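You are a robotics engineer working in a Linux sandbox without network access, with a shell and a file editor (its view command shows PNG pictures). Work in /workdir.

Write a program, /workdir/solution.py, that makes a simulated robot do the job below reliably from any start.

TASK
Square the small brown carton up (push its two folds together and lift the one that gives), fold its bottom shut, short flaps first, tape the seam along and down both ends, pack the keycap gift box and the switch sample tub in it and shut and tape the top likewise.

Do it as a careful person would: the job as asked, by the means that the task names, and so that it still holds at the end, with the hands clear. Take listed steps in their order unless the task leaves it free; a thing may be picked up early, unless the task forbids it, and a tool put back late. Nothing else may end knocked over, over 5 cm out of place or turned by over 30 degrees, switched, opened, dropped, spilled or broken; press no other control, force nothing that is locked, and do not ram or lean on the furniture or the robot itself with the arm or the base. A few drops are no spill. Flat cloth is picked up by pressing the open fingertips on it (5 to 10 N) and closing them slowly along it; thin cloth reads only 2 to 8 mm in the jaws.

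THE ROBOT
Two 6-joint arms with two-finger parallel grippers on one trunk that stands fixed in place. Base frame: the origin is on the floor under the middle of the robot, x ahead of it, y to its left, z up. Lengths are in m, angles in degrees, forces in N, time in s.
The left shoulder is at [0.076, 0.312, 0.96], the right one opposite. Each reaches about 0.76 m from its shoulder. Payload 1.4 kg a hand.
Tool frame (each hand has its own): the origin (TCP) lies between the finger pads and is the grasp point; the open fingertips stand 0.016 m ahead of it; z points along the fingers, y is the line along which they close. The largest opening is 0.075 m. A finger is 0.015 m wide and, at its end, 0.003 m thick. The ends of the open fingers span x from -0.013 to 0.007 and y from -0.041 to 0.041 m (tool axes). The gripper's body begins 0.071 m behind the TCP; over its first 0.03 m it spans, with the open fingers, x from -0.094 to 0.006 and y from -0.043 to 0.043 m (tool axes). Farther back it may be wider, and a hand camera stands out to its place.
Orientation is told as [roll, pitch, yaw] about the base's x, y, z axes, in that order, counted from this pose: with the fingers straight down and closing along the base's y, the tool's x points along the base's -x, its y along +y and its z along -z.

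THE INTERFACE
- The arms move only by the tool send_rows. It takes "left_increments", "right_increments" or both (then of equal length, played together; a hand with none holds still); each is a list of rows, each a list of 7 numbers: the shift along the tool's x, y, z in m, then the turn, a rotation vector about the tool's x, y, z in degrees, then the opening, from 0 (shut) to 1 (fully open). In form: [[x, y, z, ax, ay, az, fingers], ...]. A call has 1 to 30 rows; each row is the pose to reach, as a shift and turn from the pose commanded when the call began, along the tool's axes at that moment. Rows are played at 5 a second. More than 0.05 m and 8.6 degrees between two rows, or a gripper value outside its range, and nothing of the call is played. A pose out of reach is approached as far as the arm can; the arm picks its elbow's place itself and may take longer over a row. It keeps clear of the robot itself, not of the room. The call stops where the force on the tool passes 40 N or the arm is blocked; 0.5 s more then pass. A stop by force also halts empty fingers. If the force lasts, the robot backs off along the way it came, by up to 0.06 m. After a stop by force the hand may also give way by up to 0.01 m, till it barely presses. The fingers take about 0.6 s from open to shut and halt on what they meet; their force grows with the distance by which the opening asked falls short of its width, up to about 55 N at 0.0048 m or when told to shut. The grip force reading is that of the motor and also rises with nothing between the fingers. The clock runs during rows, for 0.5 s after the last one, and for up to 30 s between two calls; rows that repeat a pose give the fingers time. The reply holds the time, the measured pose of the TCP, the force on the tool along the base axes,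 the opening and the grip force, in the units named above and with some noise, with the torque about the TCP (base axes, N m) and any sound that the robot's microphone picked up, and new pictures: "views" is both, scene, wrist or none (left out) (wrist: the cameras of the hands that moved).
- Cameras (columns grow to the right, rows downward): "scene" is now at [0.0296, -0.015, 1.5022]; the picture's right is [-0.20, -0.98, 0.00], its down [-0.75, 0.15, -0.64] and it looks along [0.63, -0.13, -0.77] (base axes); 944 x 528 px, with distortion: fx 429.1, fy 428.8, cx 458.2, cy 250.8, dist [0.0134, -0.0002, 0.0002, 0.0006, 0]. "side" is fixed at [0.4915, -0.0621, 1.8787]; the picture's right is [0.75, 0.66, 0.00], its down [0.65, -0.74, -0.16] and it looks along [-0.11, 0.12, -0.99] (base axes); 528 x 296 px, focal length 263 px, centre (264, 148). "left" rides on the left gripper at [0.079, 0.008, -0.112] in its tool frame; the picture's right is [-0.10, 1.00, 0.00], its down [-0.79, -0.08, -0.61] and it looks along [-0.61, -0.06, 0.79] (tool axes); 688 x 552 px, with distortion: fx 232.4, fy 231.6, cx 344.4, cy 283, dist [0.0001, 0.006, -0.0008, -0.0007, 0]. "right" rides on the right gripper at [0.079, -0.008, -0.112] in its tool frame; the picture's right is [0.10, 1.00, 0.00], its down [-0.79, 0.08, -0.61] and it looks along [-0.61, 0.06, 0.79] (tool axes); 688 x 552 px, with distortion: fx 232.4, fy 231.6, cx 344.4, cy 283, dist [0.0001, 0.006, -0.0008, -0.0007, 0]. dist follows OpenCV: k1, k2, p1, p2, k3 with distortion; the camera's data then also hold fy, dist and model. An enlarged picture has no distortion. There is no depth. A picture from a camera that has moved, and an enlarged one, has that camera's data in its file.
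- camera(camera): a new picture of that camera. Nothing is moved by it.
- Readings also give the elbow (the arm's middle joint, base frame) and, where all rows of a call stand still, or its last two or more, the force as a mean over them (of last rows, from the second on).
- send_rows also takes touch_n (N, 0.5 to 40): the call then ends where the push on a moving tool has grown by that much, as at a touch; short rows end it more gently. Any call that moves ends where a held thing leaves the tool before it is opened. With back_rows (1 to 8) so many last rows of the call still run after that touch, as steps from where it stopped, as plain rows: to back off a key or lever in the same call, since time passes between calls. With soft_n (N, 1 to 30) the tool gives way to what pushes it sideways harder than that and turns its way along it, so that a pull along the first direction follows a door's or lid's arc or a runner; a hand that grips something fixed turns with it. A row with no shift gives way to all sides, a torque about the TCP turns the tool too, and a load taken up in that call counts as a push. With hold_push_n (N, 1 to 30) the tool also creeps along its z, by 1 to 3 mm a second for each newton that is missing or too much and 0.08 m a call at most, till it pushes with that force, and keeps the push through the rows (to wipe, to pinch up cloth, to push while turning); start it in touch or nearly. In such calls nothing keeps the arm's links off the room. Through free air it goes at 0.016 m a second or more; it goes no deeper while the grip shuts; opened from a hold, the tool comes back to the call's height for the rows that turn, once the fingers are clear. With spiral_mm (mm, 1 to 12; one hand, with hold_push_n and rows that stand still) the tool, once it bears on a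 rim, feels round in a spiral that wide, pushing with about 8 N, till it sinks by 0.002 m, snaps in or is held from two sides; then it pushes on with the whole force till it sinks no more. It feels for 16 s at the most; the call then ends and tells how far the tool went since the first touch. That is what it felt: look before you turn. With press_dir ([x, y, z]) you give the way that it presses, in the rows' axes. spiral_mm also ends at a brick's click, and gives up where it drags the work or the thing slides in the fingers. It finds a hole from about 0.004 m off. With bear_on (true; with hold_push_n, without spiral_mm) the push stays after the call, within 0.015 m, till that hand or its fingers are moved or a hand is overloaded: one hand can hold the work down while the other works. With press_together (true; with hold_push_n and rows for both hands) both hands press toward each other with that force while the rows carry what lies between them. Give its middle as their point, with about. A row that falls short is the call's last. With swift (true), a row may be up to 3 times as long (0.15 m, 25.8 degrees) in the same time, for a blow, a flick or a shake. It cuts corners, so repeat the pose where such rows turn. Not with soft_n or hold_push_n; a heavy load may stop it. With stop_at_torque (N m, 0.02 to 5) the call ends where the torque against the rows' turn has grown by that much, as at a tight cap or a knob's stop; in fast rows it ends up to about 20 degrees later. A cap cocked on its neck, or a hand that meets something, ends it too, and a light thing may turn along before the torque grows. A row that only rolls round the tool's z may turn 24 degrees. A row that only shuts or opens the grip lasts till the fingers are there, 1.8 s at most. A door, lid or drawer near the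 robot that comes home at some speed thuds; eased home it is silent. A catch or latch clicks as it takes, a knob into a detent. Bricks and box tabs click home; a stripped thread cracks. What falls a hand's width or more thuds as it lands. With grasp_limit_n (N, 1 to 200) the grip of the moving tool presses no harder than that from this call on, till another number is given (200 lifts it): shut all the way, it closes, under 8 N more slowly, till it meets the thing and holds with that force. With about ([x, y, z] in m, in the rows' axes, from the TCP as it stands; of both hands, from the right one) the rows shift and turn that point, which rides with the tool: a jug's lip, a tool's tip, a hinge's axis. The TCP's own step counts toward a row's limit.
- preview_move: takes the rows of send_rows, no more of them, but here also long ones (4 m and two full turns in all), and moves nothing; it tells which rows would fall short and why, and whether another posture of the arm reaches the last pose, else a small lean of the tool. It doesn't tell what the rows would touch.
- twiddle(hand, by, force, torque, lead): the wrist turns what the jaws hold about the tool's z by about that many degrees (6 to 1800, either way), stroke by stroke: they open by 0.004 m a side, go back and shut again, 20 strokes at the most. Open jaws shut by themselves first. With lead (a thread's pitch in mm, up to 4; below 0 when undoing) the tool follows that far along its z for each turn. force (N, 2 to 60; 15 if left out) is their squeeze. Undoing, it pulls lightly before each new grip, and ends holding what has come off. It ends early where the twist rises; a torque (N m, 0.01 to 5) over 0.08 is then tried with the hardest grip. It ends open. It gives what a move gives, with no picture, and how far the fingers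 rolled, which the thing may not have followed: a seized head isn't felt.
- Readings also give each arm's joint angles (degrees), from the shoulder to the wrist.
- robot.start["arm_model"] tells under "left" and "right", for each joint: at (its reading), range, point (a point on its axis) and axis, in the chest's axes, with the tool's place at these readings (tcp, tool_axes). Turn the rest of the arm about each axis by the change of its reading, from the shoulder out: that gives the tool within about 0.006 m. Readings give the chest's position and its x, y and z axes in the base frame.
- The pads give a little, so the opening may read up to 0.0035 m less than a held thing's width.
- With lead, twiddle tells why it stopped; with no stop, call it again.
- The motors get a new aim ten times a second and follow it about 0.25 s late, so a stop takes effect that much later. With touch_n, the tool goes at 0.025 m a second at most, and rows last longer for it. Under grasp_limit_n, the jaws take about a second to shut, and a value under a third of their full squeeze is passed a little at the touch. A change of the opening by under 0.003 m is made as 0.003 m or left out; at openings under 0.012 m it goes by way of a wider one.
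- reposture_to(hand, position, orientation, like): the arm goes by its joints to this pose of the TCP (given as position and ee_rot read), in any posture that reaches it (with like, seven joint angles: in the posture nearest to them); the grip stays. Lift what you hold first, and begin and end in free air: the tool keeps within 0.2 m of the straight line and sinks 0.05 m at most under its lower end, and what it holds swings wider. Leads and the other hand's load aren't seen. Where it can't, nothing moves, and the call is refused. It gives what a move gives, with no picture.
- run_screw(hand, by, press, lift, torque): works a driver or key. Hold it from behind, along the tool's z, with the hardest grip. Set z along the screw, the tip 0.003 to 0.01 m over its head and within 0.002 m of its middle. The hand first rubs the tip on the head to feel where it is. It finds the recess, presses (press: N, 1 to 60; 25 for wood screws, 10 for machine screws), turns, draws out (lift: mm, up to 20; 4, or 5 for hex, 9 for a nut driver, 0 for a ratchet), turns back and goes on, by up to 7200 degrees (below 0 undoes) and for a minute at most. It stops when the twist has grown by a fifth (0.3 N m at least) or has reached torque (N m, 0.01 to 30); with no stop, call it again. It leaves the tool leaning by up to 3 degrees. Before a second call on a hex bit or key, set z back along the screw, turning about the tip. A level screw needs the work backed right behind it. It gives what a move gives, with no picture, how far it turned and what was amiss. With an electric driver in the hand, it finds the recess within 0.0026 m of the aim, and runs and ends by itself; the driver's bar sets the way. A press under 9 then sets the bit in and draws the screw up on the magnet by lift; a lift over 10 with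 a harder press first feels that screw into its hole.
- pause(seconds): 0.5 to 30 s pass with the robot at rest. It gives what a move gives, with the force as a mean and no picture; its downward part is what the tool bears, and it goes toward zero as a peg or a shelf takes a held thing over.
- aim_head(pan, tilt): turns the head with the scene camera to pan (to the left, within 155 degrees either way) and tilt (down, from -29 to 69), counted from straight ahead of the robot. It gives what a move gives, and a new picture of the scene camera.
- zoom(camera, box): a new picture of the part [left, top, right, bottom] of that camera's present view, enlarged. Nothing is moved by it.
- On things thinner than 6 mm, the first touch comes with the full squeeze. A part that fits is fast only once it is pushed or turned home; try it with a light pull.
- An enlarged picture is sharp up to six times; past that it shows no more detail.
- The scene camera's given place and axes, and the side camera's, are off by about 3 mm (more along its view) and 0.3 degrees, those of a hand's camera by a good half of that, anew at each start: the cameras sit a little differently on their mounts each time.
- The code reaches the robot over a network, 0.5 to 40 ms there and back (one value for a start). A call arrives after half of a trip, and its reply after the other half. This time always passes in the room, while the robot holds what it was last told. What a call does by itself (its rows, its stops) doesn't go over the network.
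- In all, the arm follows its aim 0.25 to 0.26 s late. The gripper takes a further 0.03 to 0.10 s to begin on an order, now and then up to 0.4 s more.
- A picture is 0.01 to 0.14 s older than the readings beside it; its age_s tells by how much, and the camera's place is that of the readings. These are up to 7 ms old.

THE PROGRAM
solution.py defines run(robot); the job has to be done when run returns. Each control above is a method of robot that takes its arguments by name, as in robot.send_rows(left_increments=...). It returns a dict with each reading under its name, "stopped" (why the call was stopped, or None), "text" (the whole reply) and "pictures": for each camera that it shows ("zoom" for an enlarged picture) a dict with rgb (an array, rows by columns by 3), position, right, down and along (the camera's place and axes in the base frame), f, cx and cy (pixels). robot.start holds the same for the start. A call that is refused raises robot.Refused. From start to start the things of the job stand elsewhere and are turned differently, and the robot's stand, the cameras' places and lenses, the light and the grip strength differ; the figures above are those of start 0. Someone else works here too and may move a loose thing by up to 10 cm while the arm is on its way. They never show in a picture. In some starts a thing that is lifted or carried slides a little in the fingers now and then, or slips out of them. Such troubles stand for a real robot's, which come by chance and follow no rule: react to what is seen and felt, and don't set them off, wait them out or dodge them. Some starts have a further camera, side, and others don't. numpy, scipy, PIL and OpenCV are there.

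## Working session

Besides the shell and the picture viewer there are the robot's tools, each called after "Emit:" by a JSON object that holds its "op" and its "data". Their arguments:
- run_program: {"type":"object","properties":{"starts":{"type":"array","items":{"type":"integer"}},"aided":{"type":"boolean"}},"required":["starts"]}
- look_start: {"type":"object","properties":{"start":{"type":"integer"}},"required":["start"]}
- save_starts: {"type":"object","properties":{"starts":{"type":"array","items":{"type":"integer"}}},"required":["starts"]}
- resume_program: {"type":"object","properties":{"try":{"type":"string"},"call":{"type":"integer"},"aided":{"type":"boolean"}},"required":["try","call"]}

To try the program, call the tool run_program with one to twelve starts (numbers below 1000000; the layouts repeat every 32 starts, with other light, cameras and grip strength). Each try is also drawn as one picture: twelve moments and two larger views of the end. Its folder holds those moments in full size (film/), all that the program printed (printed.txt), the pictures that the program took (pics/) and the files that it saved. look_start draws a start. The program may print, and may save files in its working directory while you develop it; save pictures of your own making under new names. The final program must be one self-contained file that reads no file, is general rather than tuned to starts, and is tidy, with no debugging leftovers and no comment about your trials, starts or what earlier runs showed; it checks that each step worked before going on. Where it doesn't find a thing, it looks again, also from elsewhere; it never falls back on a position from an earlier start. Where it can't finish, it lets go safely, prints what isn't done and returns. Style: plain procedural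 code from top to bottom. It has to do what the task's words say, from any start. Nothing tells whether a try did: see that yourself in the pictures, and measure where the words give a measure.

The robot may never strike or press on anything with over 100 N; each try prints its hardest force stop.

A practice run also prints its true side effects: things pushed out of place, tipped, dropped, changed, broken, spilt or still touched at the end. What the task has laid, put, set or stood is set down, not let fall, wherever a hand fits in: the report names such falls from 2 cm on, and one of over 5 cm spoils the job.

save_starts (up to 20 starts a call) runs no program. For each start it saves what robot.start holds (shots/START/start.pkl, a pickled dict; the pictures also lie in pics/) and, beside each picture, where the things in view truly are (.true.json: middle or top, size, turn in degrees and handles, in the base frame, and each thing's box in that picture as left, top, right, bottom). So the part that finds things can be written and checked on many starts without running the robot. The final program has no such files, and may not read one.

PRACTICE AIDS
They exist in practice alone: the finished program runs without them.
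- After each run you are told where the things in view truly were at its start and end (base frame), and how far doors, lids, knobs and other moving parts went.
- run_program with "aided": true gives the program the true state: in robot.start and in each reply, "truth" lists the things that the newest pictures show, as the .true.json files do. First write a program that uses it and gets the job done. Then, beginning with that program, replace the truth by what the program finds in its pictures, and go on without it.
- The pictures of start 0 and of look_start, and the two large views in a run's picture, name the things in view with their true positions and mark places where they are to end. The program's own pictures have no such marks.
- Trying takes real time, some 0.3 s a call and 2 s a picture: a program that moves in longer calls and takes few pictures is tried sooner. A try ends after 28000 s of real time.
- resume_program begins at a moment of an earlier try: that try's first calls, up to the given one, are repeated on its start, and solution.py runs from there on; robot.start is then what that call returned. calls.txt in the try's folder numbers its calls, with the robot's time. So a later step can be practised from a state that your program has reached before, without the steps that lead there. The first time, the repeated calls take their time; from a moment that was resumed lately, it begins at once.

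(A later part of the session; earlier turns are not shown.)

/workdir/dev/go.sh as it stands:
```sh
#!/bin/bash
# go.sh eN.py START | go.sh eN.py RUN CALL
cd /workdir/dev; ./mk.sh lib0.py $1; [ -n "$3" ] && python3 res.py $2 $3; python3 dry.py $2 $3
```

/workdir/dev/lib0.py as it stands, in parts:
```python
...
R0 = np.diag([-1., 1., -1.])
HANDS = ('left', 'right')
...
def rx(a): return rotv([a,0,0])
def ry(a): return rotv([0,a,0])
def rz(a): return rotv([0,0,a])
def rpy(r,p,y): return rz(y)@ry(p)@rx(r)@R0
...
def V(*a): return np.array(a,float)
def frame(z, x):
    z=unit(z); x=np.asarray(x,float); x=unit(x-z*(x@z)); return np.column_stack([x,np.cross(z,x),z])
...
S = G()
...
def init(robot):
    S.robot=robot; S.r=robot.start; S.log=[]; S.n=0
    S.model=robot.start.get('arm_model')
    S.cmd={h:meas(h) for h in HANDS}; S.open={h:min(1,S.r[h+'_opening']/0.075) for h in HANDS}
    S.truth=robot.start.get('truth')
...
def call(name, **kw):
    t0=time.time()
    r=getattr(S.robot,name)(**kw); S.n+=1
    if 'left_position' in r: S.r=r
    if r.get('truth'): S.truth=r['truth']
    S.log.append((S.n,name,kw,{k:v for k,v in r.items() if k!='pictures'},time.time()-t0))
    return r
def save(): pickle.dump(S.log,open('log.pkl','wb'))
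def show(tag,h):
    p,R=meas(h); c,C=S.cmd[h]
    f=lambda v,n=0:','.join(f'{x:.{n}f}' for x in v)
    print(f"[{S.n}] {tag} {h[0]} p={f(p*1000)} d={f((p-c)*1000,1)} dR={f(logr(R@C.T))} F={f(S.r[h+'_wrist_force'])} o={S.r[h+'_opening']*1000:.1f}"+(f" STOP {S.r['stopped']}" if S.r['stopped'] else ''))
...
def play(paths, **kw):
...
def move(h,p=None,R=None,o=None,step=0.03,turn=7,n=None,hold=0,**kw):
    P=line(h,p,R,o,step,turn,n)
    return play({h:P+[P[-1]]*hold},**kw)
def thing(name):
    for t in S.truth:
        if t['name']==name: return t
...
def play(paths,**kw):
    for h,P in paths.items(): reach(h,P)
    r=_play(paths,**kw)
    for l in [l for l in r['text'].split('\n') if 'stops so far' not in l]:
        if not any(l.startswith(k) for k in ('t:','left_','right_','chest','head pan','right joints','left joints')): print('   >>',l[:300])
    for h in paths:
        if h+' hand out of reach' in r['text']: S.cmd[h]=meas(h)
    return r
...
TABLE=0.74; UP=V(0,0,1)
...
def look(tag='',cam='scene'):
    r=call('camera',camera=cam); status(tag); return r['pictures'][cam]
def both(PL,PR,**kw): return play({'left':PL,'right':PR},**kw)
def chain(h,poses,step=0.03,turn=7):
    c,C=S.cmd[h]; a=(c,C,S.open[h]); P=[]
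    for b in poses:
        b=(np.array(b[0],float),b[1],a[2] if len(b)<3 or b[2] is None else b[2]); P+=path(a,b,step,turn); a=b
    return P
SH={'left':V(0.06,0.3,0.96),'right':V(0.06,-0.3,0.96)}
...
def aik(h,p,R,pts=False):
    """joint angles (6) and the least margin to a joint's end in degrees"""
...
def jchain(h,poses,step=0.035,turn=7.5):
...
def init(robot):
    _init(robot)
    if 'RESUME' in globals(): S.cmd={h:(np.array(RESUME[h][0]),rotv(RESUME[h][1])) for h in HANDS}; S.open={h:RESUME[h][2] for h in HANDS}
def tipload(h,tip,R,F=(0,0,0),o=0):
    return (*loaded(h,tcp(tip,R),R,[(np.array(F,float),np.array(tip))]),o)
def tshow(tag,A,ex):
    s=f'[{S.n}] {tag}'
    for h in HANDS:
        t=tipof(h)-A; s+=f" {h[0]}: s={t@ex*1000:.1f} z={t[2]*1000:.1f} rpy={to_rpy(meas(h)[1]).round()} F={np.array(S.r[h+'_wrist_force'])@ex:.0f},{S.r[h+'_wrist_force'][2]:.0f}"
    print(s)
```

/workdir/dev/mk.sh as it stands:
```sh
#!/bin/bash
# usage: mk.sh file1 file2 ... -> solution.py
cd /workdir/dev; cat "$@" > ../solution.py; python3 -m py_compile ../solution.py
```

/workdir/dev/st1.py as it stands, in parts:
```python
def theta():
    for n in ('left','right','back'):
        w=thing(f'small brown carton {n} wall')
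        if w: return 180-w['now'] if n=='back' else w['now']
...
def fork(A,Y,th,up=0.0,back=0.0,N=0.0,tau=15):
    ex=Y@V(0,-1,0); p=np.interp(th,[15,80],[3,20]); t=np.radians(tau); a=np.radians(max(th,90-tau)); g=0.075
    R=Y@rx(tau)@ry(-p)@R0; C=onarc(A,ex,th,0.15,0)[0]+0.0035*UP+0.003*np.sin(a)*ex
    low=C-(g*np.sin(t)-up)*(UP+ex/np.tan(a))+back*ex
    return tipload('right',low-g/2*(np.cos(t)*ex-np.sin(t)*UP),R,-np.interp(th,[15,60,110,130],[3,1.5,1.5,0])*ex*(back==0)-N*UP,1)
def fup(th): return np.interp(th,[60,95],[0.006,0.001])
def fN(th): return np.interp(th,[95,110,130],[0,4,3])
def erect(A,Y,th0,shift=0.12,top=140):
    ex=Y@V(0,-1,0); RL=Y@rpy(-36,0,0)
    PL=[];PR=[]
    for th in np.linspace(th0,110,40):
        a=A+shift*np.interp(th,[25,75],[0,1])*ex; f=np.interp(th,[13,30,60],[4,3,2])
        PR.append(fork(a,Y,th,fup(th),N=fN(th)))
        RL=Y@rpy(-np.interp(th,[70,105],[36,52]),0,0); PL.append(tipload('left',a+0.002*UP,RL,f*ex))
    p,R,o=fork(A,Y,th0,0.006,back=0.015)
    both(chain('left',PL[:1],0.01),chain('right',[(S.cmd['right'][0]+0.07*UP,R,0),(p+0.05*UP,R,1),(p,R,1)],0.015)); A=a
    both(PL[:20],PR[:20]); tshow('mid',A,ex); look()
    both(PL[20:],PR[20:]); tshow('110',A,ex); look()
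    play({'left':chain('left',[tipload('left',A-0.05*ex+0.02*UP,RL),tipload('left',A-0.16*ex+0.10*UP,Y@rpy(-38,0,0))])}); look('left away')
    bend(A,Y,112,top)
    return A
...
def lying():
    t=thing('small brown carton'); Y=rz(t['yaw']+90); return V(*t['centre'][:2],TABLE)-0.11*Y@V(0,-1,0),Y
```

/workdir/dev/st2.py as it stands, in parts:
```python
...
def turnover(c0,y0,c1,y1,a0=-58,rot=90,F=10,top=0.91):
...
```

Emit:
{"op": "run_program", "data": {"starts": [27,18], "aided": true}}

```text
start 27: the program crashed; ended at 15 s after 8 calls; force stops 0; side effects: parcel carton right is still touched; parcel carton left is still touched; picture: runs/035_start27/film.png
truly, at the start (base frame, m): small brown carton middle [0.384, -0.023, 0.742], turned -84.0 degrees; keycap gift box middle [0.385, 0.183, 0.758], turned 59.0 degrees; small brown carton inside top [0.34, -0.027, 0.818], turned -84.0 degrees; switch sample tub middle [0.547, 0.151, 0.761], turned -153.0 degrees; small brown carton back bottom flap middle [0.312, -0.181, 0.751], turned to 0.0 degrees (shut 90.0, open 0.0); small brown carton back wall middle [0.4, -0.172, 0.751], turned to 178.0 degrees (shut 90.0, open 0.0); small brown carton front bottom flap middle [0.296, -0.032, 0.742], turned to 0.0 degrees (shut 90.0, open 0.0); small brown carton left bottom flap middle [0.296, 0.003, 0.748], turned to 0.0 degrees (shut 90.0, open 0.0); small brown carton left wall middle [0.38, 0.012, 0.748], turned to 2.0 degrees (shut 90.0, open 0.0); small brown carton back top flap middle [0.488, -0.162, 0.751], turned to 0.0 degrees (shut 90.0, open 0.0); small brown carton left top flap middle [0.465, 0.021, 0.748], turned to 0.0 degrees (shut 90.0, open 0.0); small brown carton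 front top flap middle [0.472, -0.013, 0.742], turned to 0.0 degrees (shut 90.0, open 0.0); folded green t-shirt middle [0.436, 0.564, 0.77], turned -89.0 degrees; folded green t-shirt middle [0.433, 0.555, 0.75], turned -91.0 degrees; teal tape gun middle [0.492, -0.451, 0.769], turned -2.0 degrees; macro pad leaflet middle [0.721, -0.15, 0.873], turned 90.0 degrees
truly, at the end (base frame, m): small brown carton middle [0.384, -0.021, 0.763], turned -84.0 degrees; keycap gift box middle [0.385, 0.185, 0.758], turned 58.0 degrees; small brown carton inside top [0.339, -0.012, 0.838], turned -84.0 degrees; switch sample tub middle [0.547, 0.151, 0.761], turned -153.0 degrees; small brown carton left wall middle [0.381, 0.014, 0.762], turned to 2.1 degrees (shut 90.0, open 0.0); small brown carton right wall middle [0.404, -0.202, 0.8], turned to 2.0 degrees (shut 90.0, open 0.0); small brown carton left top flap middle [0.465, 0.023, 0.762], turned to 0.0 degrees (shut 90.0, open 0.0); small brown carton back wall middle [0.4, -0.166, 0.8], turned to 178.0 degrees (shut 90.0, open 0.0); small brown carton right bottom flap middle [0.319, -0.211, 0.8], turned to -0.0 degrees (shut 90.0, open 0.0); small brown carton left bottom flap middle [0.296, 0.005, 0.762], turned to 0.0 degrees (shut 90.0, open 0.0); small brown carton front top flap middle [0.473, -0.012, 0.763], turned to 0.0 degrees (shut 90.0, open 0.0); small brown carton back bottom flap middle [0.312, -0.176, 0.8], turned to 0.0 degrees (shut 90.0, open 0.0); small brown carton front bottom flap middle [0.296, -0.031, 0.763], turned to 0.0 degrees (shut 90.0, open 0.0); small brown carton back top flap middle [0.488, -0.156, 0.8], turned to 0.0 degrees (shut 90.0, open 0.0); teal tape gun middle [0.492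, -0.451, 0.769], turned -2.0 degrees; macro pad leaflet middle [0.721, -0.15, 0.873], turned 90.0 degrees
truly, parts that move: small brown carton back bottom flap turns from 90 (shut) to 0 (open) degrees: 0 at the start, 0 to 0 on the way, 0 at the end; small brown carton back wall turns from 90 (shut) to 0 (open) degrees: 178 at the start, 178 to 178 on the way, 178 at the end; small brown carton front bottom flap turns from 90 (shut) to 0 (open) degrees: 0 at the start, 0 to 0 on the way, 0 at the end; small brown carton left bottom flap turns from 90 (shut) to 0 (open) degrees: 0 at the start, 0 to 0 on the way, 0 at the end; small brown carton left wall turns from 90 (shut) to 0 (open) degrees: 2 at the start, 2 to 2.1 on the way, 2.1 at the end; small brown carton back top flap turns from 90 (shut) to 0 (open) degrees: 0 at the start, 0 to 0 on the way, 0 at the end; small brown carton left top flap turns from 90 (shut) to 0 (open) degrees: 0 at the start, 0 to 0 on the way, 0 at the end; small brown carton front top flap turns from 90 (shut) to 0 (open) degrees: 0 at the start, 0 to 0 on the way, 0 at the end
[7] 30 l: s=5.2 z=5.6 rpy=[-36.   0.   6.] F=-8,16 r: s=361.5 z=75.5 rpy=[13. -0.  7.] F=14,2
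[8]  C=384,-21,763 y-84 t11 Kw=178.0 Lw=2.1
Traceback (most recent call last):
  File "solution.py", line 317, in run
    t=thing('small brown carton'); A,Y=crack(t['centre'],t['yaw'])
                                       ~~~~~^^^^^^^^^^^^^^^^^^^^^^
  File "solution.py", line 257, in crack
    if theta()<10 and 'Fake' not in str(type(S.robot)): raise RuntimeError('did not give')
                                                        ^^^^^^^^^^^^^^^^^^^^^^^^^^^^^^^^^^
RuntimeError: did not give

start 18: the program crashed; ended at 47 s after 24 calls; force stops 0; side effects: none; picture: runs/035_start18/film.png
truly, at the start (base frame, m): small brown carton middle [0.476, -0.118, 0.742], turned -89.0 degrees; keycap gift box middle [0.51, 0.196, 0.758], turned -162.0 degrees; small brown carton inside top [0.431, -0.119, 0.818], turned -89.0 degrees; switch sample tub middle [0.338, 0.175, 0.761], turned 173.0 degrees; small brown carton front bottom flap middle [0.387, -0.119, 0.742], turned to 0.0 degrees (shut 90.0, open 0.0); small brown carton left bottom flap middle [0.39, -0.084, 0.748], turned to 0.0 degrees (shut 90.0, open 0.0); small brown carton back bottom flap middle [0.389, -0.269, 0.751], turned to 0.0 degrees (shut 90.0, open 0.0); small brown carton left wall middle [0.475, -0.083, 0.748], turned to 2.0 degrees (shut 90.0, open 0.0); small brown carton back wall middle [0.478, -0.268, 0.751], turned to 178.0 degrees (shut 90.0, open 0.0); small brown carton left top flap middle [0.56, -0.082, 0.748], turned to 0.0 degrees (shut 90.0, open 0.0); small brown carton front top flap middle [0.565, -0.117, 0.742], turned to 0.0 degrees (shut 90.0, open 0.0); small brown carton back top flap middle [0.567, -0.267, 0.751], turned to 0.0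 degrees (shut 90.0, open 0.0); folded green t-shirt middle [0.436, 0.514, 0.77], turned -89.0 degrees; folded green t-shirt middle [0.433, 0.505, 0.75], turned -91.0 degrees; macro pad leaflet middle [0.721, -0.2, 0.873], turned 90.0 degrees; teal tape gun middle [0.554, -0.506, 0.769], turned 3.0 degrees
truly, at the end (base frame, m): small brown carton middle [0.476, -0.164, 0.742], turned -90.0 degrees; keycap gift box middle [0.51, 0.196, 0.758], turned -162.0 degrees; small brown carton inside top [0.432, -0.164, 0.818], turned -90.0 degrees; switch sample tub middle [0.338, 0.175, 0.761], turned 173.0 degrees; small brown carton back wall middle [0.475, -0.31, 0.783], turned to 165.6 degrees (shut 90.0, open 0.0); small brown carton back bottom flap middle [0.387, -0.309, 0.783], turned to 0.0 degrees (shut 90.0, open 0.0); small brown carton back top flap middle [0.564, -0.31, 0.783], turned to 0.0 degrees (shut 90.0, open 0.0); small brown carton right bottom flap middle [0.39, -0.347, 0.76], turned to -0.0 degrees (shut 90.0, open 0.0); teal tape gun middle [0.554, -0.506, 0.769], turned 3.0 degrees; small brown carton left wall middle [0.476, -0.127, 0.764], turned to 14.4 degrees (shut 90.0, open 0.0); small brown carton left bottom flap middle [0.391, -0.126, 0.764], turned to 0.0 degrees (shut 90.0, open 0.0); small brown carton left top flap middle [0.561, -0.127, 0.764], turned to 0.0 degrees (shut 90.0, open 0.0); small brown carton front bottom flap middle [0.387, -0.164, 0.742], turned to 0.0 degrees (shut 90.0, open 0.0); small brown carton front top flap middle [0.565, -0.165, 0.742], turned to 0.0 degrees (shut 90.0, open 0.0); macro pad leaflet middle [0.721, -0.2, 0.873], turned 90.0 degrees; mould leaflet middle [0.721, 0.36, 0.873], turned 90.0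 degrees
truly, parts that move: small brown carton front bottom flap turns from 90 (shut) to 0 (open) degrees: 0 at the start, 0 to 0 on the way, 0 at the end; small brown carton left bottom flap turns from 90 (shut) to 0 (open) degrees: 0 at the start, 0 to 0 on the way, 0 at the end; small brown carton back bottom flap turns from 90 (shut) to 0 (open) degrees: 0 at the start, 0 to 0 on the way, 0 at the end; small brown carton left wall turns from 90 (shut) to 0 (open) degrees: 2 at the start, 2 to 57.2 on the way, 14.4 at the end; small brown carton back wall turns from 90 (shut) to 0 (open) degrees: 178 at the start, 122.8 to 178 on the way, 165.6 at the end; small brown carton left top flap turns from 90 (shut) to 0 (open) degrees: 0 at the start, 0 to 0 on the way, 0 at the end; small brown carton front top flap turns from 90 (shut) to 0 (open) degrees: 0 at the start, 0 to 0 on the way, 0 at the end; small brown carton back top flap turns from 90 (shut) to 0 (open) degrees: 0 at the start, 0 to 0 on the way, 0 at the end
[7] 30 l: s=-4.6 z=-1.5 rpy=[-33.   1.   1.] F=-11,16 r: s=340.5 z=79.6 rpy=[19.  1.  1.] F=6,1
[8]  C=475,-108,742 y-90 t0 Kw=148.1 Lw=31.9
[9] 57 l: s=-4.6 z=-1.5 rpy=[-33.   1.   1.] F=-11,16 r: s=295.7 z=129.2 rpy=[18.  0.  1.] F=3,0
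[10]  C=476,-109,743 y-90 t0 Kw=122.8 Lw=57.2
[12] rest C=476,-108,742 y-90 t0 Kw=162.7 Lw=17.3
[14] mid l: s=-7.5 z=7.1 rpy=[-38.  -0.  -0.] F=-3,2 r: s=233.4 z=136.4 rpy=[ 17. -14.  -4.] F=1,1
[15]  C=477,-150,743 y-91 t1 Kw=165.8 Lw=14.2
[16] 110 l: s=3.6 z=5.3 rpy=[-53.  -0.  -0.] F=-1,1 r: s=139.7 z=135.1 rpy=[ 16. -17.  -5.] F=-0,0
[17]  C=476,-164,742 y-90 t0 Kw=165.6 Lw=14.4
[19] left away C=476,-164,742 y-90 t0 Kw=165.6 Lw=14.4
[20] top l: s=-160.5 z=97.9 rpy=[-38.   0.   0.] F=1,-1 r: s=101.7 z=96.8 rpy=[ 15. -18.  -5.] F=1,0
[21]  C=476,-164,742 y-90 t0 Kw=165.6 Lw=14.4
[23] rest C=476,-164,742 y-90 t0 Kw=165.6 Lw=14.4
a0 -42
UNREACH right 8 12 [ 0.4678 -0.3907  0.9323] [ 50.  23. -36.] [-31.  56.  53.  89.  38.   7.]
Traceback (most recent call last):
  File "solution.py", line 321, in run
    turnover(c,thing('small brown carton')['yaw']+90,V(0.45,-0.03,TABLE+0.1255),0)
    ~~~~~~~~^^^^^^^^^^^^^^^^^^^^^^^^^^^^^^^^^^^^^^^^^^^^^^^^^^^^^^^^^^^^^^^^^^^^^^
  File "solution.py", line 301, in turnover
    play({h:jchain(h,[P(h,c0+0.12*UP,y0,a0,gap=0.06)]) for h in HANDS})
    ~~~~^^^^^^^^^^^^^^^^^^^^^^^^^^^^^^^^^^^^^^^^^^^^^^^^^^^^^^^^^^^^^^^
  File "solution.py", line 122, in play
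    for h,P in paths.items(): reach(h,P)
                              ~~~~~^^^^^
  File "solution.py", line 173, in reach
    if verbose: print('UNREACH',h,i,len(P),p,to_rpy(R).round(),q.round()); raise RuntimeError('unreachable')
                                                                           ^^^^^^^^^^^^^^^^^^^^^^^^^^^^^^^^^
RuntimeError: unreachable
```

```bash
cd /workdir/dev; python3 - <<'E'
s=open('st1.py').read()
s=s.replace("-np.interp(th,[15,60,110,130],[3,1.5,1.5,0])*ex*(back==0)","-np.interp(th,[15,45,70,110,130],[7,6,2,1.5,0])*ex*(back==0)")
s=s.replace("f=np.interp(th,[13,30,60],[4,3,2])\n        PR.append(fork","f=np.interp(th,[15,45,70],[7,6,2])\n        PR.append(fork")
s=s.replace("def fup(th): return np.interp(th,[60,95],[0.006,0.001])","def fup(th): return np.interp(th,[17,40,60,95],[0.002,0.006,0.006,0.001])")
s=s.replace("p,R,o=fork(A,Y,th0,0.006,back=0.015)","p,R,o=fork(A,Y,th0,0.002,back=0.015)")
s=s.replace("(p,R,1)],0.015)); A=a","(p,R,1)],0.015)); A=a\n    play({'right':chain('right',PR[:1],0.004)}); tshow('sq',A,ex); look()")
s=s.replace("both(chain('left',PL[:1],0.01),chain('right',[(S.cmd","both(chain('left',[tipload('left',A-0.005*ex+0.002*UP,Y@rpy(-36,0,0))],0.01),chain('right',[(S.cmd")
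s=s.replace("play({'right':chain('right',PR[:1],0.004)}); tshow('sq'","both(chain('left',PL[:1],0.004),chain('right',PR[:1],0.004)); tshow('sq'")
open('st1.py','w').write(s)
E
cat > e7.py <<'E'
def run(robot):
    init(robot)
    try:
        erect(*lying(),max(theta(),15),shift=-0.03,top=137)
        A,Y=lying(); ex=Y@V(0,-1,0); th=np.radians(max(70,theta())); c=A+(0.11+0.075*np.cos(th))*ex+0.077*UP
        play({'right':chain('right',[(S.cmd['right'][0]+0.04*UP+0.05*ex,S.cmd['right'][1])])})
        turnover(c,thing('small brown carton')['yaw']+90,V(0.45,-0.03,TABLE+0.1255),0)
    finally:
        save()
E
./go.sh "st1.py st2.py e7.py" 35_18 12 | tail -4
```

```text
dry ok 29 calls 44 s; margins {'left': 8, 'right': 4}
```

Emit:
{"op": "resume_program", "data": {"try": "035_start18", "call": 12, "aided": true}}

```text
start 18: the program crashed; ended at 61 s after 23 calls; force stops 0; side effects: none; picture: runs/036_start18/film.png
truly, at the start (base frame, m): small brown carton middle [0.476, -0.118, 0.742], turned -89.0 degrees; keycap gift box middle [0.51, 0.196, 0.758], turned -162.0 degrees; small brown carton inside top [0.431, -0.119, 0.818], turned -89.0 degrees; switch sample tub middle [0.338, 0.175, 0.761], turned 173.0 degrees; small brown carton front bottom flap middle [0.387, -0.119, 0.742], turned to 0.0 degrees (shut 90.0, open 0.0); small brown carton left bottom flap middle [0.39, -0.084, 0.748], turned to 0.0 degrees (shut 90.0, open 0.0); small brown carton back bottom flap middle [0.389, -0.269, 0.751], turned to 0.0 degrees (shut 90.0, open 0.0); small brown carton left wall middle [0.475, -0.083, 0.748], turned to 2.0 degrees (shut 90.0, open 0.0); small brown carton back wall middle [0.478, -0.268, 0.751], turned to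 178.0 degrees (shut 90.0, open 0.0); small brown carton left top flap middle [0.56, -0.082, 0.748], turned to 0.0 degrees (shut 90.0, open 0.0); small brown carton front top flap middle [0.565, -0.117, 0.742], turned to 0.0 degrees (shut 90.0, open 0.0); small brown carton back top flap middle [0.567, -0.267, 0.751], turned to 0.0 degrees (shut 90.0, open 0.0); folded green t-shirt middle [0.436, 0.514, 0.77], turned -89.0 degrees; folded green t-shirt middle [0.433, 0.505, 0.75], turned -91.0 degrees; macro pad leaflet middle [0.721, -0.2, 0.873], turned 90.0 degrees; teal tape gun middle [0.554, -0.506, 0.769], turned 3.0 degrees
truly, at the end (base frame, m): small brown carton middle [0.407, -0.015, 0.742], turned -91.0 degrees; keycap gift box middle [0.518, 0.206, 0.766], turned -180.0 degrees; small brown carton inside top [0.362, -0.014, 0.818], turned -91.0 degrees; switch sample tub middle [0.338, 0.175, 0.761], turned 173.0 degrees; small brown carton left top flap middle [0.493, 0.069, 0.814], turned to 0.0 degrees (shut 90.0, open 0.0); small brown carton left wall middle [0.408, 0.07, 0.814], turned to 69.0 degrees (shut 90.0, open 0.0); small brown carton right top flap middle [0.49, -0.154, 0.813], turned to -0.0 degrees (shut 90.0, open 0.0); small brown carton back top flap middle [0.495, -0.069, 0.885], turned to 0.2 degrees (shut 90.0, open 0.0); small brown carton right wall middle [0.405, -0.153, 0.813], turned to 69.0 degrees (shut 90.0, open 0.0); small brown carton back wall middle [0.406, -0.068, 0.886], turned to 111.0 degrees (shut 90.0, open 0.0); small brown carton left bottom flap middle [0.323, 0.072, 0.814], turned to 0.0 degrees (shut 90.0, open 0.0); small brown carton right bottom flap middle [0.32, -0.152, 0.813], turned to -0.0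 degrees (shut 90.0, open 0.0); small brown carton back bottom flap middle [0.317, -0.067, 0.885], turned to 0.2 degrees (shut 90.0, open 0.0); small brown carton front top flap middle [0.496, -0.016, 0.742], turned to 0.6 degrees (shut 90.0, open 0.0); small brown carton front bottom flap middle [0.318, -0.013, 0.742], turned to 0.4 degrees (shut 90.0, open 0.0); macro pad leaflet middle [0.721, -0.2, 0.873], turned 90.0 degrees
truly, parts that move: small brown carton front bottom flap turns from 90 (shut) to 0 (open) degrees: 0 at the start, 0 to 0.4 on the way, 0.4 at the end; small brown carton left bottom flap turns from 90 (shut) to 0 (open) degrees: 0 at the start, 0 to 0 on the way, 0 at the end; small brown carton back bottom flap turns from 90 (shut) to 0 (open) degrees: 0 at the start, 0 to 0.2 on the way, 0.2 at the end; small brown carton left wall turns from 90 (shut) to 0 (open) degrees: 2 at the start, 2 to 135 on the way, 69 at the end; small brown carton back wall turns from 90 (shut) to 0 (open) degrees: 178 at the start, 45 to 178 on the way, 111 at the end; small brown carton left top flap turns from 90 (shut) to 0 (open) degrees: 0 at the start, 0 to 0 on the way, 0 at the end; small brown carton front top flap turns from 90 (shut) to 0 (open) degrees: 0 at the start, 0 to 0.8 on the way, 0.6 at the end; small brown carton back top flap turns from 90 (shut) to 0 (open) degrees: 0 at the start, 0 to 0.2 on the way, 0.2 at the end
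[2] sq l: s=34.8 z=6.1 rpy=[-37.  -1.  -0.] F=-8,-0 r: s=350.5 z=46.0 rpy=[16. -3. -0.] F=9,2
[3]  C=479,-110,743 y-90 t1 Kw=158.6 Lw=21.4
[4] mid l: s=10.7 z=2.4 rpy=[-37.  -1.   0.] F=-0,-3 r: s=253.3 z=138.5 rpy=[ 17. -14.  -4.] F=3,1
[5]  C=476,-89,749 y-91 t4 Kw=119.2 Lw=60.8
[6] 110 l: s=-0.7 z=1.5 rpy=[-51.  -1.   0.] F=-0,0 r: s=140.2 z=138.6 rpy=[ 17. -19.  -5.] F=1,4
[7]  C=474,-77,743 y-92 t1 Ftf=0.7 Kw=69.6 Lw=110.4 Rw=110.4
[9] left away C=473,-75,742 y-92 t0 Ftf=0.7 Kw=70.8 Lw=109.2 Rw=109.2
[10] top l: s=-160.9 z=100.1 rpy=[-38.  -0.   0.] F=0,-0 r: s=96.6 z=102.9 rpy=[ 17. -19.  -5.] F=-0,7
[11]  C=473,-74,742 y-92 t0 Ftf=0.7 Kw=45.0 Lw=135.0 Rw=135.0
[13] rest C=474,-70,742 y-92 t0 Ftf=0.7 Kw=100.8 Lw=79.2
a0 -62
[17] beside C=474,-70,742 y-92 t0 Ftf=0.7 Kw=100.8 Lw=79.2
[19] held C=471,-83,742 y-91 t0 Ftf=0.7 Kw=94.8 Lw=85.2 Rw=85.2
[19] held l p=470,40,821 d=2.3,3.2,-0.4 dR=0,-0,1 F=2,4,-0 o=74.8
[19] held r p=465,-210,822 d=4.5,-5.3,1.9 dR=-1,-2,-1 F=-1,-5,4 o=74.2
[21] begun C=429,-79,812 y-92 t34 Ftf=0.8 Kw=91.4 Lw=88.6 Rw=88.6
[23] half C=407,-15,742 y-91 t0 Ftf=0.6 Kw=111.0 Lw=69.0
Traceback (most recent call last):
  File "solution.py", line 321, in run
    turnover(c,thing('small brown carton')['yaw']+90,V(0.45,-0.03,TABLE+0.1255),0)
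    ~~~~~~~~^^^^^^^^^^^^^^^^^^^^^^^^^^^^^^^^^^^^^^^^^^^^^^^^^^^^^^^^^^^^^^^^^^^^^^
  File "solution.py", line 311, in turnover
    if thing('small brown carton')['tilt']<25 and 'Fake' not in str(type(S.robot)): raise RuntimeError('lost')
                                                                                    ^^^^^^^^^^^^^^^^^^^^^^^^^^
RuntimeError: lost
```

```bash
cd /workdir/dev
cat > st2.py <<'E'
def pin(h,P,yaw,gap=0.0,F=0.0,W=0.0,dz=0.0):
    """shut fingertips on an end wall, at the axis through P"""
    sg=-1 if h=='left' else 1; Y=rz(yaw); inw=Y@V(0,sg,0); tip=P-(0.113+gap)*inw+sg*dz/2*UP
    p=np.clip((np.hypot(*(tip-SH[h])[:2])-0.25)*120+(tip[2]-0.82)*150,0,45)
    R=Y@ry(-p)@rz(-sg*12)@rx(sg*50)@R0
    return tipload(h,tip+0.013*R[:,0],R,F*inw+W*UP,0)
def hang(P0,y0,P1,y1,top,F=8,dz=0.0,wait=3):
    pl=lambda f,step=0.03,**k:play({h:chain(h,f(h),step) for h in HANDS},**k)
    play({h:jchain(h,[pin(h,P0+0.1*UP,y0,0.05)]) for h in HANDS})
    pl(lambda h:[pin(h,P0,y0,0.025,dz=dz),pin(h,P0,y0,0.008,dz=dz)],0.02)
    pl(lambda h:[pin(h,P0,y0,F=F,dz=dz)],0.005); look('held'); [show('held',h) for h in HANDS]
    H=lambda h,P,y:pin(h,P,y,F=F,W=0.45,dz=dz); hi=V(*P1[:2],top)
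    for k,z in ((0.3,0.6),(0.6,0.9),(1,1)):
        P=P0+(hi-P0)*V(k,k,z); pl(lambda h:[H(h,P,y0+(y1-y0)*k)],0.006 if k>0.5 else 0.012); look(f'up {P}')
    for i in range(wait): call('pause',seconds=0.8); look('wait')
    pl(lambda h:[H(h,P1-0.003*UP,y1)],0.005); look('down'); [show('down',h) for h in HANDS]
    pl(lambda h:[pin(h,P1,y1,0.012)],0.006); pl(lambda h:[pin(h,P1+0.08*UP,y1,0.05)]); look('free')
E
cat > e7.py <<'E'
def run(robot):
    init(robot)
    try:
        A,Y=lying(); ex=Y@V(0,-1,0); th=np.radians(max(70,theta())); c=A+(0.11+0.075*np.cos(th))*ex+0.077*UP
        play({'right':chain('right',[(S.cmd['right'][0]+0.04*UP+0.05*ex,S.cmd['right'][1])])})
        hang(c-0.036*Y[:,0],thing('small brown carton')['yaw']+90,V(0.45,-0.05,TABLE+0.1615),0,TABLE+0.195,dz=0.005)
    finally:
        save()
E
grep -n camera ../runs/036_start18/calls.txt | sed -n '1,12p' | tr '\n' ';'; ./go.sh "st1.py st2.py e7.py" 36 25 | tail -4
```

```text
8:8 16.9 s camera;10:10 19.3 s camera;12:12 22.3 s camera;15:15 28.4 s camera;17:17 33.0 s camera;19:19 37.5 s camera;21:21 39.7 s camera;23:23 43.0 s camera;25:25 48.4 s camera;29:29 54.7 s camera;31:31 56.7 s camera;33:33 58.5 s camera;dry ok 22 calls 15 s; margins {'left': 41, 'right': 31}
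```

Emit:
{"op": "resume_program", "data": {"try": "036_start18", "call": 25, "aided": true}}

```text
start 18: the program ran to its end; ended at 68 s after 22 calls; force stops 0; side effects: none; picture: runs/037_start18/film.png
truly, at the start (base frame, m): small brown carton middle [0.476, -0.118, 0.742], turned -89.0 degrees; keycap gift box middle [0.51, 0.196, 0.758], turned -162.0 degrees; small brown carton inside top [0.431, -0.119, 0.818], turned -89.0 degrees; switch sample tub middle [0.338, 0.175, 0.761], turned 173.0 degrees; small brown carton front bottom flap middle [0.387, -0.119, 0.742], turned to 0.0 degrees (shut 90.0, open 0.0); small brown carton left bottom flap middle [0.39, -0.084, 0.748], turned to 0.0 degrees (shut 90.0, open 0.0); small brown carton back bottom flap middle [0.389, -0.269, 0.751], turned to 0.0 degrees (shut 90.0, open 0.0); small brown carton left wall middle [0.475, -0.083, 0.748], turned to 2.0 degrees (shut 90.0, open 0.0); small brown carton back wall middle [0.478, -0.268, 0.751], turned to 178.0 degrees (shut 90.0, open 0.0); small brown carton left top flap middle [0.56, -0.082, 0.748], turned to 0.0 degrees (shut 90.0, open 0.0); small brown carton front top flap middle [0.565, -0.117, 0.742], turned to 0.0 degrees (shut 90.0, open 0.0); small brown carton back top flap middle [0.567, -0.267, 0.751], turned to 0.0 degrees (shut 90.0, open 0.0); folded green t-shirt middle [0.436, 0.514, 0.77], turned -89.0 degrees; folded green t-shirt middle [0.433, 0.505, 0.75], turned -91.0 degrees; macro pad leaflet middle [0.721, -0.2, 0.873], turned 90.0 degrees; teal tape gun middle [0.554, -0.506, 0.769], turned 3.0 degrees
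truly, at the end (base frame, m): small brown carton middle [0.506, -0.082, 0.742], turned -98.0 degrees; keycap gift box middle [0.51, 0.204, 0.758], turned -167.0 degrees; small brown carton inside top [0.461, -0.076, 0.819], turned -98.0 degrees; switch sample tub middle [0.338, 0.175, 0.761], turned 173.0 degrees; small brown carton back bottom flap middle [0.412, -0.098, 0.893], turned to -0.9 degrees (shut 90.0, open 0.0); small brown carton back wall middle [0.5, -0.11, 0.893], turned to 100.9 degrees (shut 90.0, open 0.0); small brown carton right bottom flap middle [0.404, -0.196, 0.816], turned to -0.4 degrees (shut 90.0, open 0.0); small brown carton right wall middle [0.488, -0.207, 0.818], turned to 79.1 degrees (shut 90.0, open 0.0); small brown carton left bottom flap middle [0.434, 0.025, 0.817], turned to 1.2 degrees (shut 90.0, open 0.0); small brown carton back top flap middle [0.589, -0.122, 0.894], turned to 0.0 degrees (shut 90.0, open 0.0); small brown carton left wall middle [0.518, 0.015, 0.818], turned to 79.1 degrees (shut 90.0, open 0.0); small brown carton right top flap middle [0.573, -0.218, 0.818], turned to 0.0 degrees (shut 90.0, open 0.0); small brown carton left top flap middle [0.602, 0.003, 0.819], turned to -0.0 degrees (shut 90.0, open 0.0); small brown carton front bottom flap middle [0.418, -0.071, 0.742], turned to 0.7 degrees (shut 90.0, open 0.0); small brown carton front top flap middle [0.594, -0.094, 0.744], turned to 1.3 degrees (shut 90.0, open 0.0); macro pad leaflet middle [0.722, -0.2, 0.873], turned 90.0 degrees
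truly, parts that move: small brown carton front bottom flap turns from 90 (shut) to 0 (open) degrees: 0 at the start, -0.8 to 0.7 on the way, 0.7 at the end; small brown carton left bottom flap turns from 90 (shut) to 0 (open) degrees: 0 at the start, 0 to 8.8 on the way, 1.2 at the end; small brown carton back bottom flap turns from 90 (shut) to 0 (open) degrees: 0 at the start, -0.9 to 0 on the way, -0.9 at the end; small brown carton left wall turns from 90 (shut) to 0 (open) degrees: 2 at the start, 2 to 135 on the way, 79.1 at the end; small brown carton back wall turns from 90 (shut) to 0 (open) degrees: 178 at the start, 45 to 178 on the way, 100.9 at the end; small brown carton left top flap turns from 90 (shut) to 0 (open) degrees: 0 at the start, 0 to 0 on the way, -0 at the end; small brown carton front top flap turns from 90 (shut) to 0 (open) degrees: 0 at the start, 0 to 1.3 on the way, 1.3 at the end; small brown carton back top flap turns from 90 (shut) to 0 (open) degrees: 0 at the start, 0 to 0 on the way, 0 at the end
[5] held C=477,-74,742 y-92 t0 Lbf=8.8 Rbf=6.2 Ftf=0.7 Kw=97.5 Lw=82.5 Rw=82.5
[5] held l p=423,40,820 d=5.5,12.7,-10.1 dR=3,0,3 F=-2,15,4 o=0.0
[5] held r p=417,-204,828 d=9.0,-12.1,-7.7 dR=-4,-2,-1 F=-1,-14,2 o=0.0
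[7] up [ 0.4413 -0.073   0.8878] C=495,-104,768 y-91 t12 Fbf=-0.8 Lbf=3.3 Rbf=0.9 Ftf=0.9 Kw=65.9 Lw=114.1 Rw=114.1
[9] up [ 0.445  -0.0631  0.9232] C=480,-96,787 y-95 t16 Kbf=-0.9 Fbf=-0.8 Lbf=4.4 Ftf=0.9 Kw=66.5 Lw=113.5 Rw=113.5
[11] up [ 0.45  -0.05   0.935] C=485,-89,788 y-98 t17 Kbf=-0.9 Fbf=-0.8 Lbf=6.6 Rbf=-0.6 Ftf=0.9 Kw=67.8 Lw=112.2 Rw=112.2
[13] wait C=485,-89,788 y-98 t17 Kbf=-0.9 Fbf=-0.8 Lbf=6.6 Rbf=-0.6 Ftf=0.9 Kw=67.9 Lw=112.1 Rw=112.1
[15] wait C=485,-89,788 y-98 t17 Kbf=-0.9 Fbf=-0.8 Lbf=6.6 Rbf=-0.6 Ftf=0.9 Kw=67.9 Lw=112.1 Rw=112.1
[17] wait C=485,-89,788 y-98 t17 Kbf=-0.9 Fbf=-0.8 Lbf=6.6 Rbf=-0.6 Ftf=0.9 Kw=67.9 Lw=112.1 Rw=112.1
[19] down C=509,-91,767 y-97 t9 Kbf=-0.9 Fbf=-0.8 Lbf=6.8 Ftf=1.0 Kw=69.2 Lw=110.8 Rw=110.8
[19] down l p=424,62,904 d=-0.5,3.0,-4.2 dR=1,0,1 F=-2,1,1 o=0.0
[19] down r p=423,-162,911 d=1.1,-2.5,-0.5 dR=-1,-0,-0 F=-2,-2,2 o=0.0
[22] free C=506,-82,742 y-98 t1 Kbf=-0.9 Fbf=0.7 Lbf=1.2 Ftf=1.3 Kw=100.9 Lw=79.1 Rw=79.1
```

```bash
cd /workdir/dev; sed -i 's/tip+0.013\*R\[:,0\]/tip-0.007*R[:,0]/' st2.py; sed -i 's/c-0.036\*Y/c-0.032*Y/; s/TABLE+0.1615/TABLE+0.1575/; s/dz=0.005/dz=0.0,F=5/' e7.py; ./go.sh "st1.py st2.py e7.py" 36 25 | tail -4
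```

```text
dry ok 22 calls 15 s; margins {'left': 42, 'right': 31}
```

Emit:
{"op": "resume_program", "data": {"try": "036_start18", "call": 25, "aided": true}}

```text
start 18: the program ran to its end; ended at 69 s after 22 calls; force stops 0; side effects: none; picture: runs/038_start18/film.png
truly, at the start (base frame, m): small brown carton middle [0.476, -0.118, 0.742], turned -89.0 degrees; keycap gift box middle [0.51, 0.196, 0.758], turned -162.0 degrees; small brown carton inside top [0.431, -0.119, 0.818], turned -89.0 degrees; switch sample tub middle [0.338, 0.175, 0.761], turned 173.0 degrees; small brown carton front bottom flap middle [0.387, -0.119, 0.742], turned to 0.0 degrees (shut 90.0, open 0.0); small brown carton left bottom flap middle [0.39, -0.084, 0.748], turned to 0.0 degrees (shut 90.0, open 0.0); small brown carton back bottom flap middle [0.389, -0.269, 0.751], turned to 0.0 degrees (shut 90.0, open 0.0); small brown carton left wall middle [0.475, -0.083, 0.748], turned to 2.0 degrees (shut 90.0, open 0.0); small brown carton back wall middle [0.478, -0.268, 0.751], turned to 178.0 degrees (shut 90.0, open 0.0); small brown carton left top flap middle [0.56, -0.082, 0.748], turned to 0.0 degrees (shut 90.0, open 0.0); small brown carton front top flap middle [0.565, -0.117, 0.742], turned to 0.0 degrees (shut 90.0, open 0.0); small brown carton back top flap middle [0.567, -0.267, 0.751], turned to 0.0 degrees (shut 90.0, open 0.0); folded green t-shirt middle [0.436, 0.514, 0.77], turned -89.0 degrees; folded green t-shirt middle [0.433, 0.505, 0.75], turned -91.0 degrees; macro pad leaflet middle [0.721, -0.2, 0.873], turned 90.0 degrees; teal tape gun middle [0.554, -0.506, 0.769], turned 3.0 degrees
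truly, at the end (base frame, m): small brown carton middle [0.473, -0.021, 0.742], turned -95.0 degrees; keycap gift box middle [0.51, 0.204, 0.758], turned -167.0 degrees; small brown carton inside top [0.428, -0.017, 0.819], turned -95.0 degrees; switch sample tub middle [0.338, 0.175, 0.761], turned 173.0 degrees; small brown carton left bottom flap middle [0.395, 0.072, 0.815], turned to 0.0 degrees (shut 90.0, open 0.0); small brown carton left wall middle [0.48, 0.065, 0.815], turned to 69.9 degrees (shut 90.0, open 0.0); small brown carton back wall middle [0.469, -0.072, 0.886], turned to 110.1 degrees (shut 90.0, open 0.0); small brown carton right wall middle [0.462, -0.158, 0.814], turned to 69.9 degrees (shut 90.0, open 0.0); small brown carton back bottom flap middle [0.38, -0.064, 0.886], turned to 0.0 degrees (shut 90.0, open 0.0); small brown carton right bottom flap middle [0.377, -0.151, 0.813], turned to -0.0 degrees (shut 90.0, open 0.0); small brown carton back top flap middle [0.557, -0.079, 0.886], turned to 0.0 degrees (shut 90.0, open 0.0); small brown carton right top flap middle [0.546, -0.164, 0.813], turned to -0.0 degrees (shut 90.0, open 0.0); small brown carton left top flap middle [0.565, 0.058, 0.815], turned to -0.0 degrees (shut 90.0, open 0.0); small brown carton front bottom flap middle [0.384, -0.013, 0.742], turned to -0.0 degrees (shut 90.0, open 0.0); small brown carton front top flap middle [0.561, -0.028, 0.742], turned to 0.6 degrees (shut 90.0, open 0.0); macro pad leaflet middle [0.721, -0.2, 0.873], turned 90.0 degrees
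truly, parts that move: small brown carton front bottom flap turns from 90 (shut) to 0 (open) degrees: 0 at the start, 0 to 0 on the way, -0 at the end; small brown carton left bottom flap turns from 90 (shut) to 0 (open) degrees: 0 at the start, 0 to 0 on the way, 0 at the end; small brown carton back bottom flap turns from 90 (shut) to 0 (open) degrees: 0 at the start, 0 to 0 on the way, 0 at the end; small brown carton left wall turns from 90 (shut) to 0 (open) degrees: 2 at the start, 2 to 79.2 on the way, 69.9 at the end; small brown carton back wall turns from 90 (shut) to 0 (open) degrees: 178 at the start, 100.8 to 178 on the way, 110.1 at the end; small brown carton left top flap turns from 90 (shut) to 0 (open) degrees: 0 at the start, 0 to 0 on the way, -0 at the end; small brown carton front top flap turns from 90 (shut) to 0 (open) degrees: 0 at the start, 0 to 0.7 on the way, 0.6 at the end; small brown carton back top flap turns from 90 (shut) to 0 (open) degrees: 0 at the start, 0 to 0 on the way, 0 at the end
[5] held C=475,-69,742 y-91 t0 Ftf=0.7 Kw=100.9 Lw=79.1 Rw=79.1
[5] held l p=446,41,832 d=4.6,5.5,-3.4 dR=1,-1,1 F=0,7,3 o=0.0
[5] held r p=437,-207,830 d=3.2,-6.4,-4.7 dR=-2,-1,-1 F=0,-8,0 o=0.0
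[7] up [ 0.4441 -0.073   0.8878] C=473,-21,742 y-95 t0 Ftf=0.6 Kw=110.1 Lw=69.9 Rw=69.9
[9] up [ 0.4466 -0.0632  0.9232] C=473,-21,742 y-95 t0 Ftf=0.6 Kw=110.1 Lw=69.9 Rw=69.9
[11] up [ 0.45  -0.05   0.935] C=473,-21,742 y-95 t0 Ftf=0.6 Kw=110.1 Lw=69.9 Rw=69.9
[13] wait C=473,-21,742 y-95 t0 Ftf=0.6 Kw=110.1 Lw=69.9 Rw=69.9
[15] wait C=473,-21,742 y-95 t0 Ftf=0.6 Kw=110.1 Lw=69.9 Rw=69.9
[17] wait C=473,-21,742 y-95 t0 Ftf=0.6 Kw=110.1 Lw=69.9 Rw=69.9
[19] down C=473,-21,742 y-95 t0 Ftf=0.6 Kw=110.1 Lw=69.9 Rw=69.9
[19] down l p=442,68,914 d=-0.7,-0.3,-0.1 dR=0,0,0 F=-4,-0,1 o=0.0
[19] down r p=443,-168,912 d=0.2,-0.8,-0.2 dR=-0,0,0 F=-1,-1,2 o=0.0
[22] free C=473,-21,742 y-95 t0 Ftf=0.6 Kw=110.1 Lw=69.9 Rw=69.9
```

```bash
cd /workdir/dev
cat >> st2.py <<'E'
def onflap(h,K,yaw,p,sg,o=0.0,deep=0.04,dn=0.0):
    """jaws on a long flap whose crease is at K; p: pitch of the fingers"""
    Y=rz(yaw); z=Y@V(np.sin(np.radians(p)),0,-np.cos(np.radians(p))); R=frame(z,sg*Y[:,1])
    return (K-deep*z-dn*UP,R,o)
def standup(K0,y0,c1,y1,tall=0.176):
    K1=c1+rz(y1)@V(0.075,0,0)+tall*UP; E=c1-rz(y1)@V(0.075,0,0); f=rz(y1)[:,0]; rad=np.hypot(tall,0.15); a0=np.degrees(np.arctan2(0.15,tall))
    def plan(h,sg,p0,p1):
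        g=onflap(h,K0,y0,p0,sg,0.8,0.0); g=(K0-0.04*rz(y0)[:,0],g[1],0.8); z=g[1][:,2]
        A=[(g[0]-0.08*z+0.04*UP,g[1],0.8),(g[0]-0.06*z,g[1],0.8),g]
        B=[onflap(h,V(*K0[:2],TABLE+rad+0.015),y0,(p0+45)/2,sg),onflap(h,E+0.03*f+(rad+0.015)*UP,y1,45,sg)]
        C=[onflap(h,E+rad*(np.sin(np.radians(a))*f+np.cos(np.radians(a))*UP),y1,np.interp(a,[10,a0],[42,p1]),sg,dn=0.002) for a in np.linspace(12,a0,4)]
        return A,B,C
    opts=[(h,sg,p0,p1) for h in HANDS for sg in (-1,1) for p0 in (55,65,75) for p1 in (20,28,36)]
    score=lambda o:min(12,min(aik(o[0],*w[:2])[1] for part in plan(*o) for w in part))+0.05*(o[2]-o[3])
    o=max(opts,key=score); h=o[0]; A,B,C=plan(*o); print(o,score(o))
    play({h:jchain(h,A[:1])}); play({h:chain(h,A[1:],0.02)}); look('at')
    move(h,o=0,grasp_limit_n=20); show('grip',h); look('grip')
    play({h:chain(h,B[:1],0.015)}); look('up'); play({h:chain(h,B[1:],0.02)}); look('over')
    play({h:chain(h,C,0.01)}); look('down'); show('down',h)
    move(h,o=0.8,n=3); p,R=S.cmd[h]; play({h:chain(h,[(p-0.05*R[:,2]+0.03*UP,R)])}); look('free')
E
cat > e7.py <<'E'
def run(robot):
    init(robot)
    try:
        A,Y=lying(); ex=Y@V(0,-1,0); th=np.radians(max(70,theta())); K=A+(0.11+0.15*np.cos(th))*ex+(0.005+0.15*np.sin(th))*UP-0.0505*Y[:,0]
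        play({'right':chain('right',[(S.cmd['right'][0]+0.06*UP+0.05*ex,S.cmd['right'][1])]),'left':jchain('left',[(V(0.3,0.4,1.0),rpy(0,-15,0))])})
        standup(K,thing('small brown carton')['yaw']+90,V(0.44,-0.05,TABLE),0)
    finally:
        save()
E
./go.sh "st1.py st2.py e7.py" 36 25 | tail -4
```

```text
  File "/workdir/solution.py", line 329, in standup
  File "/workdir/solution.py", line 122, in play
  File "/workdir/solution.py", line 173, in reach
 RuntimeError('unreachable')
```

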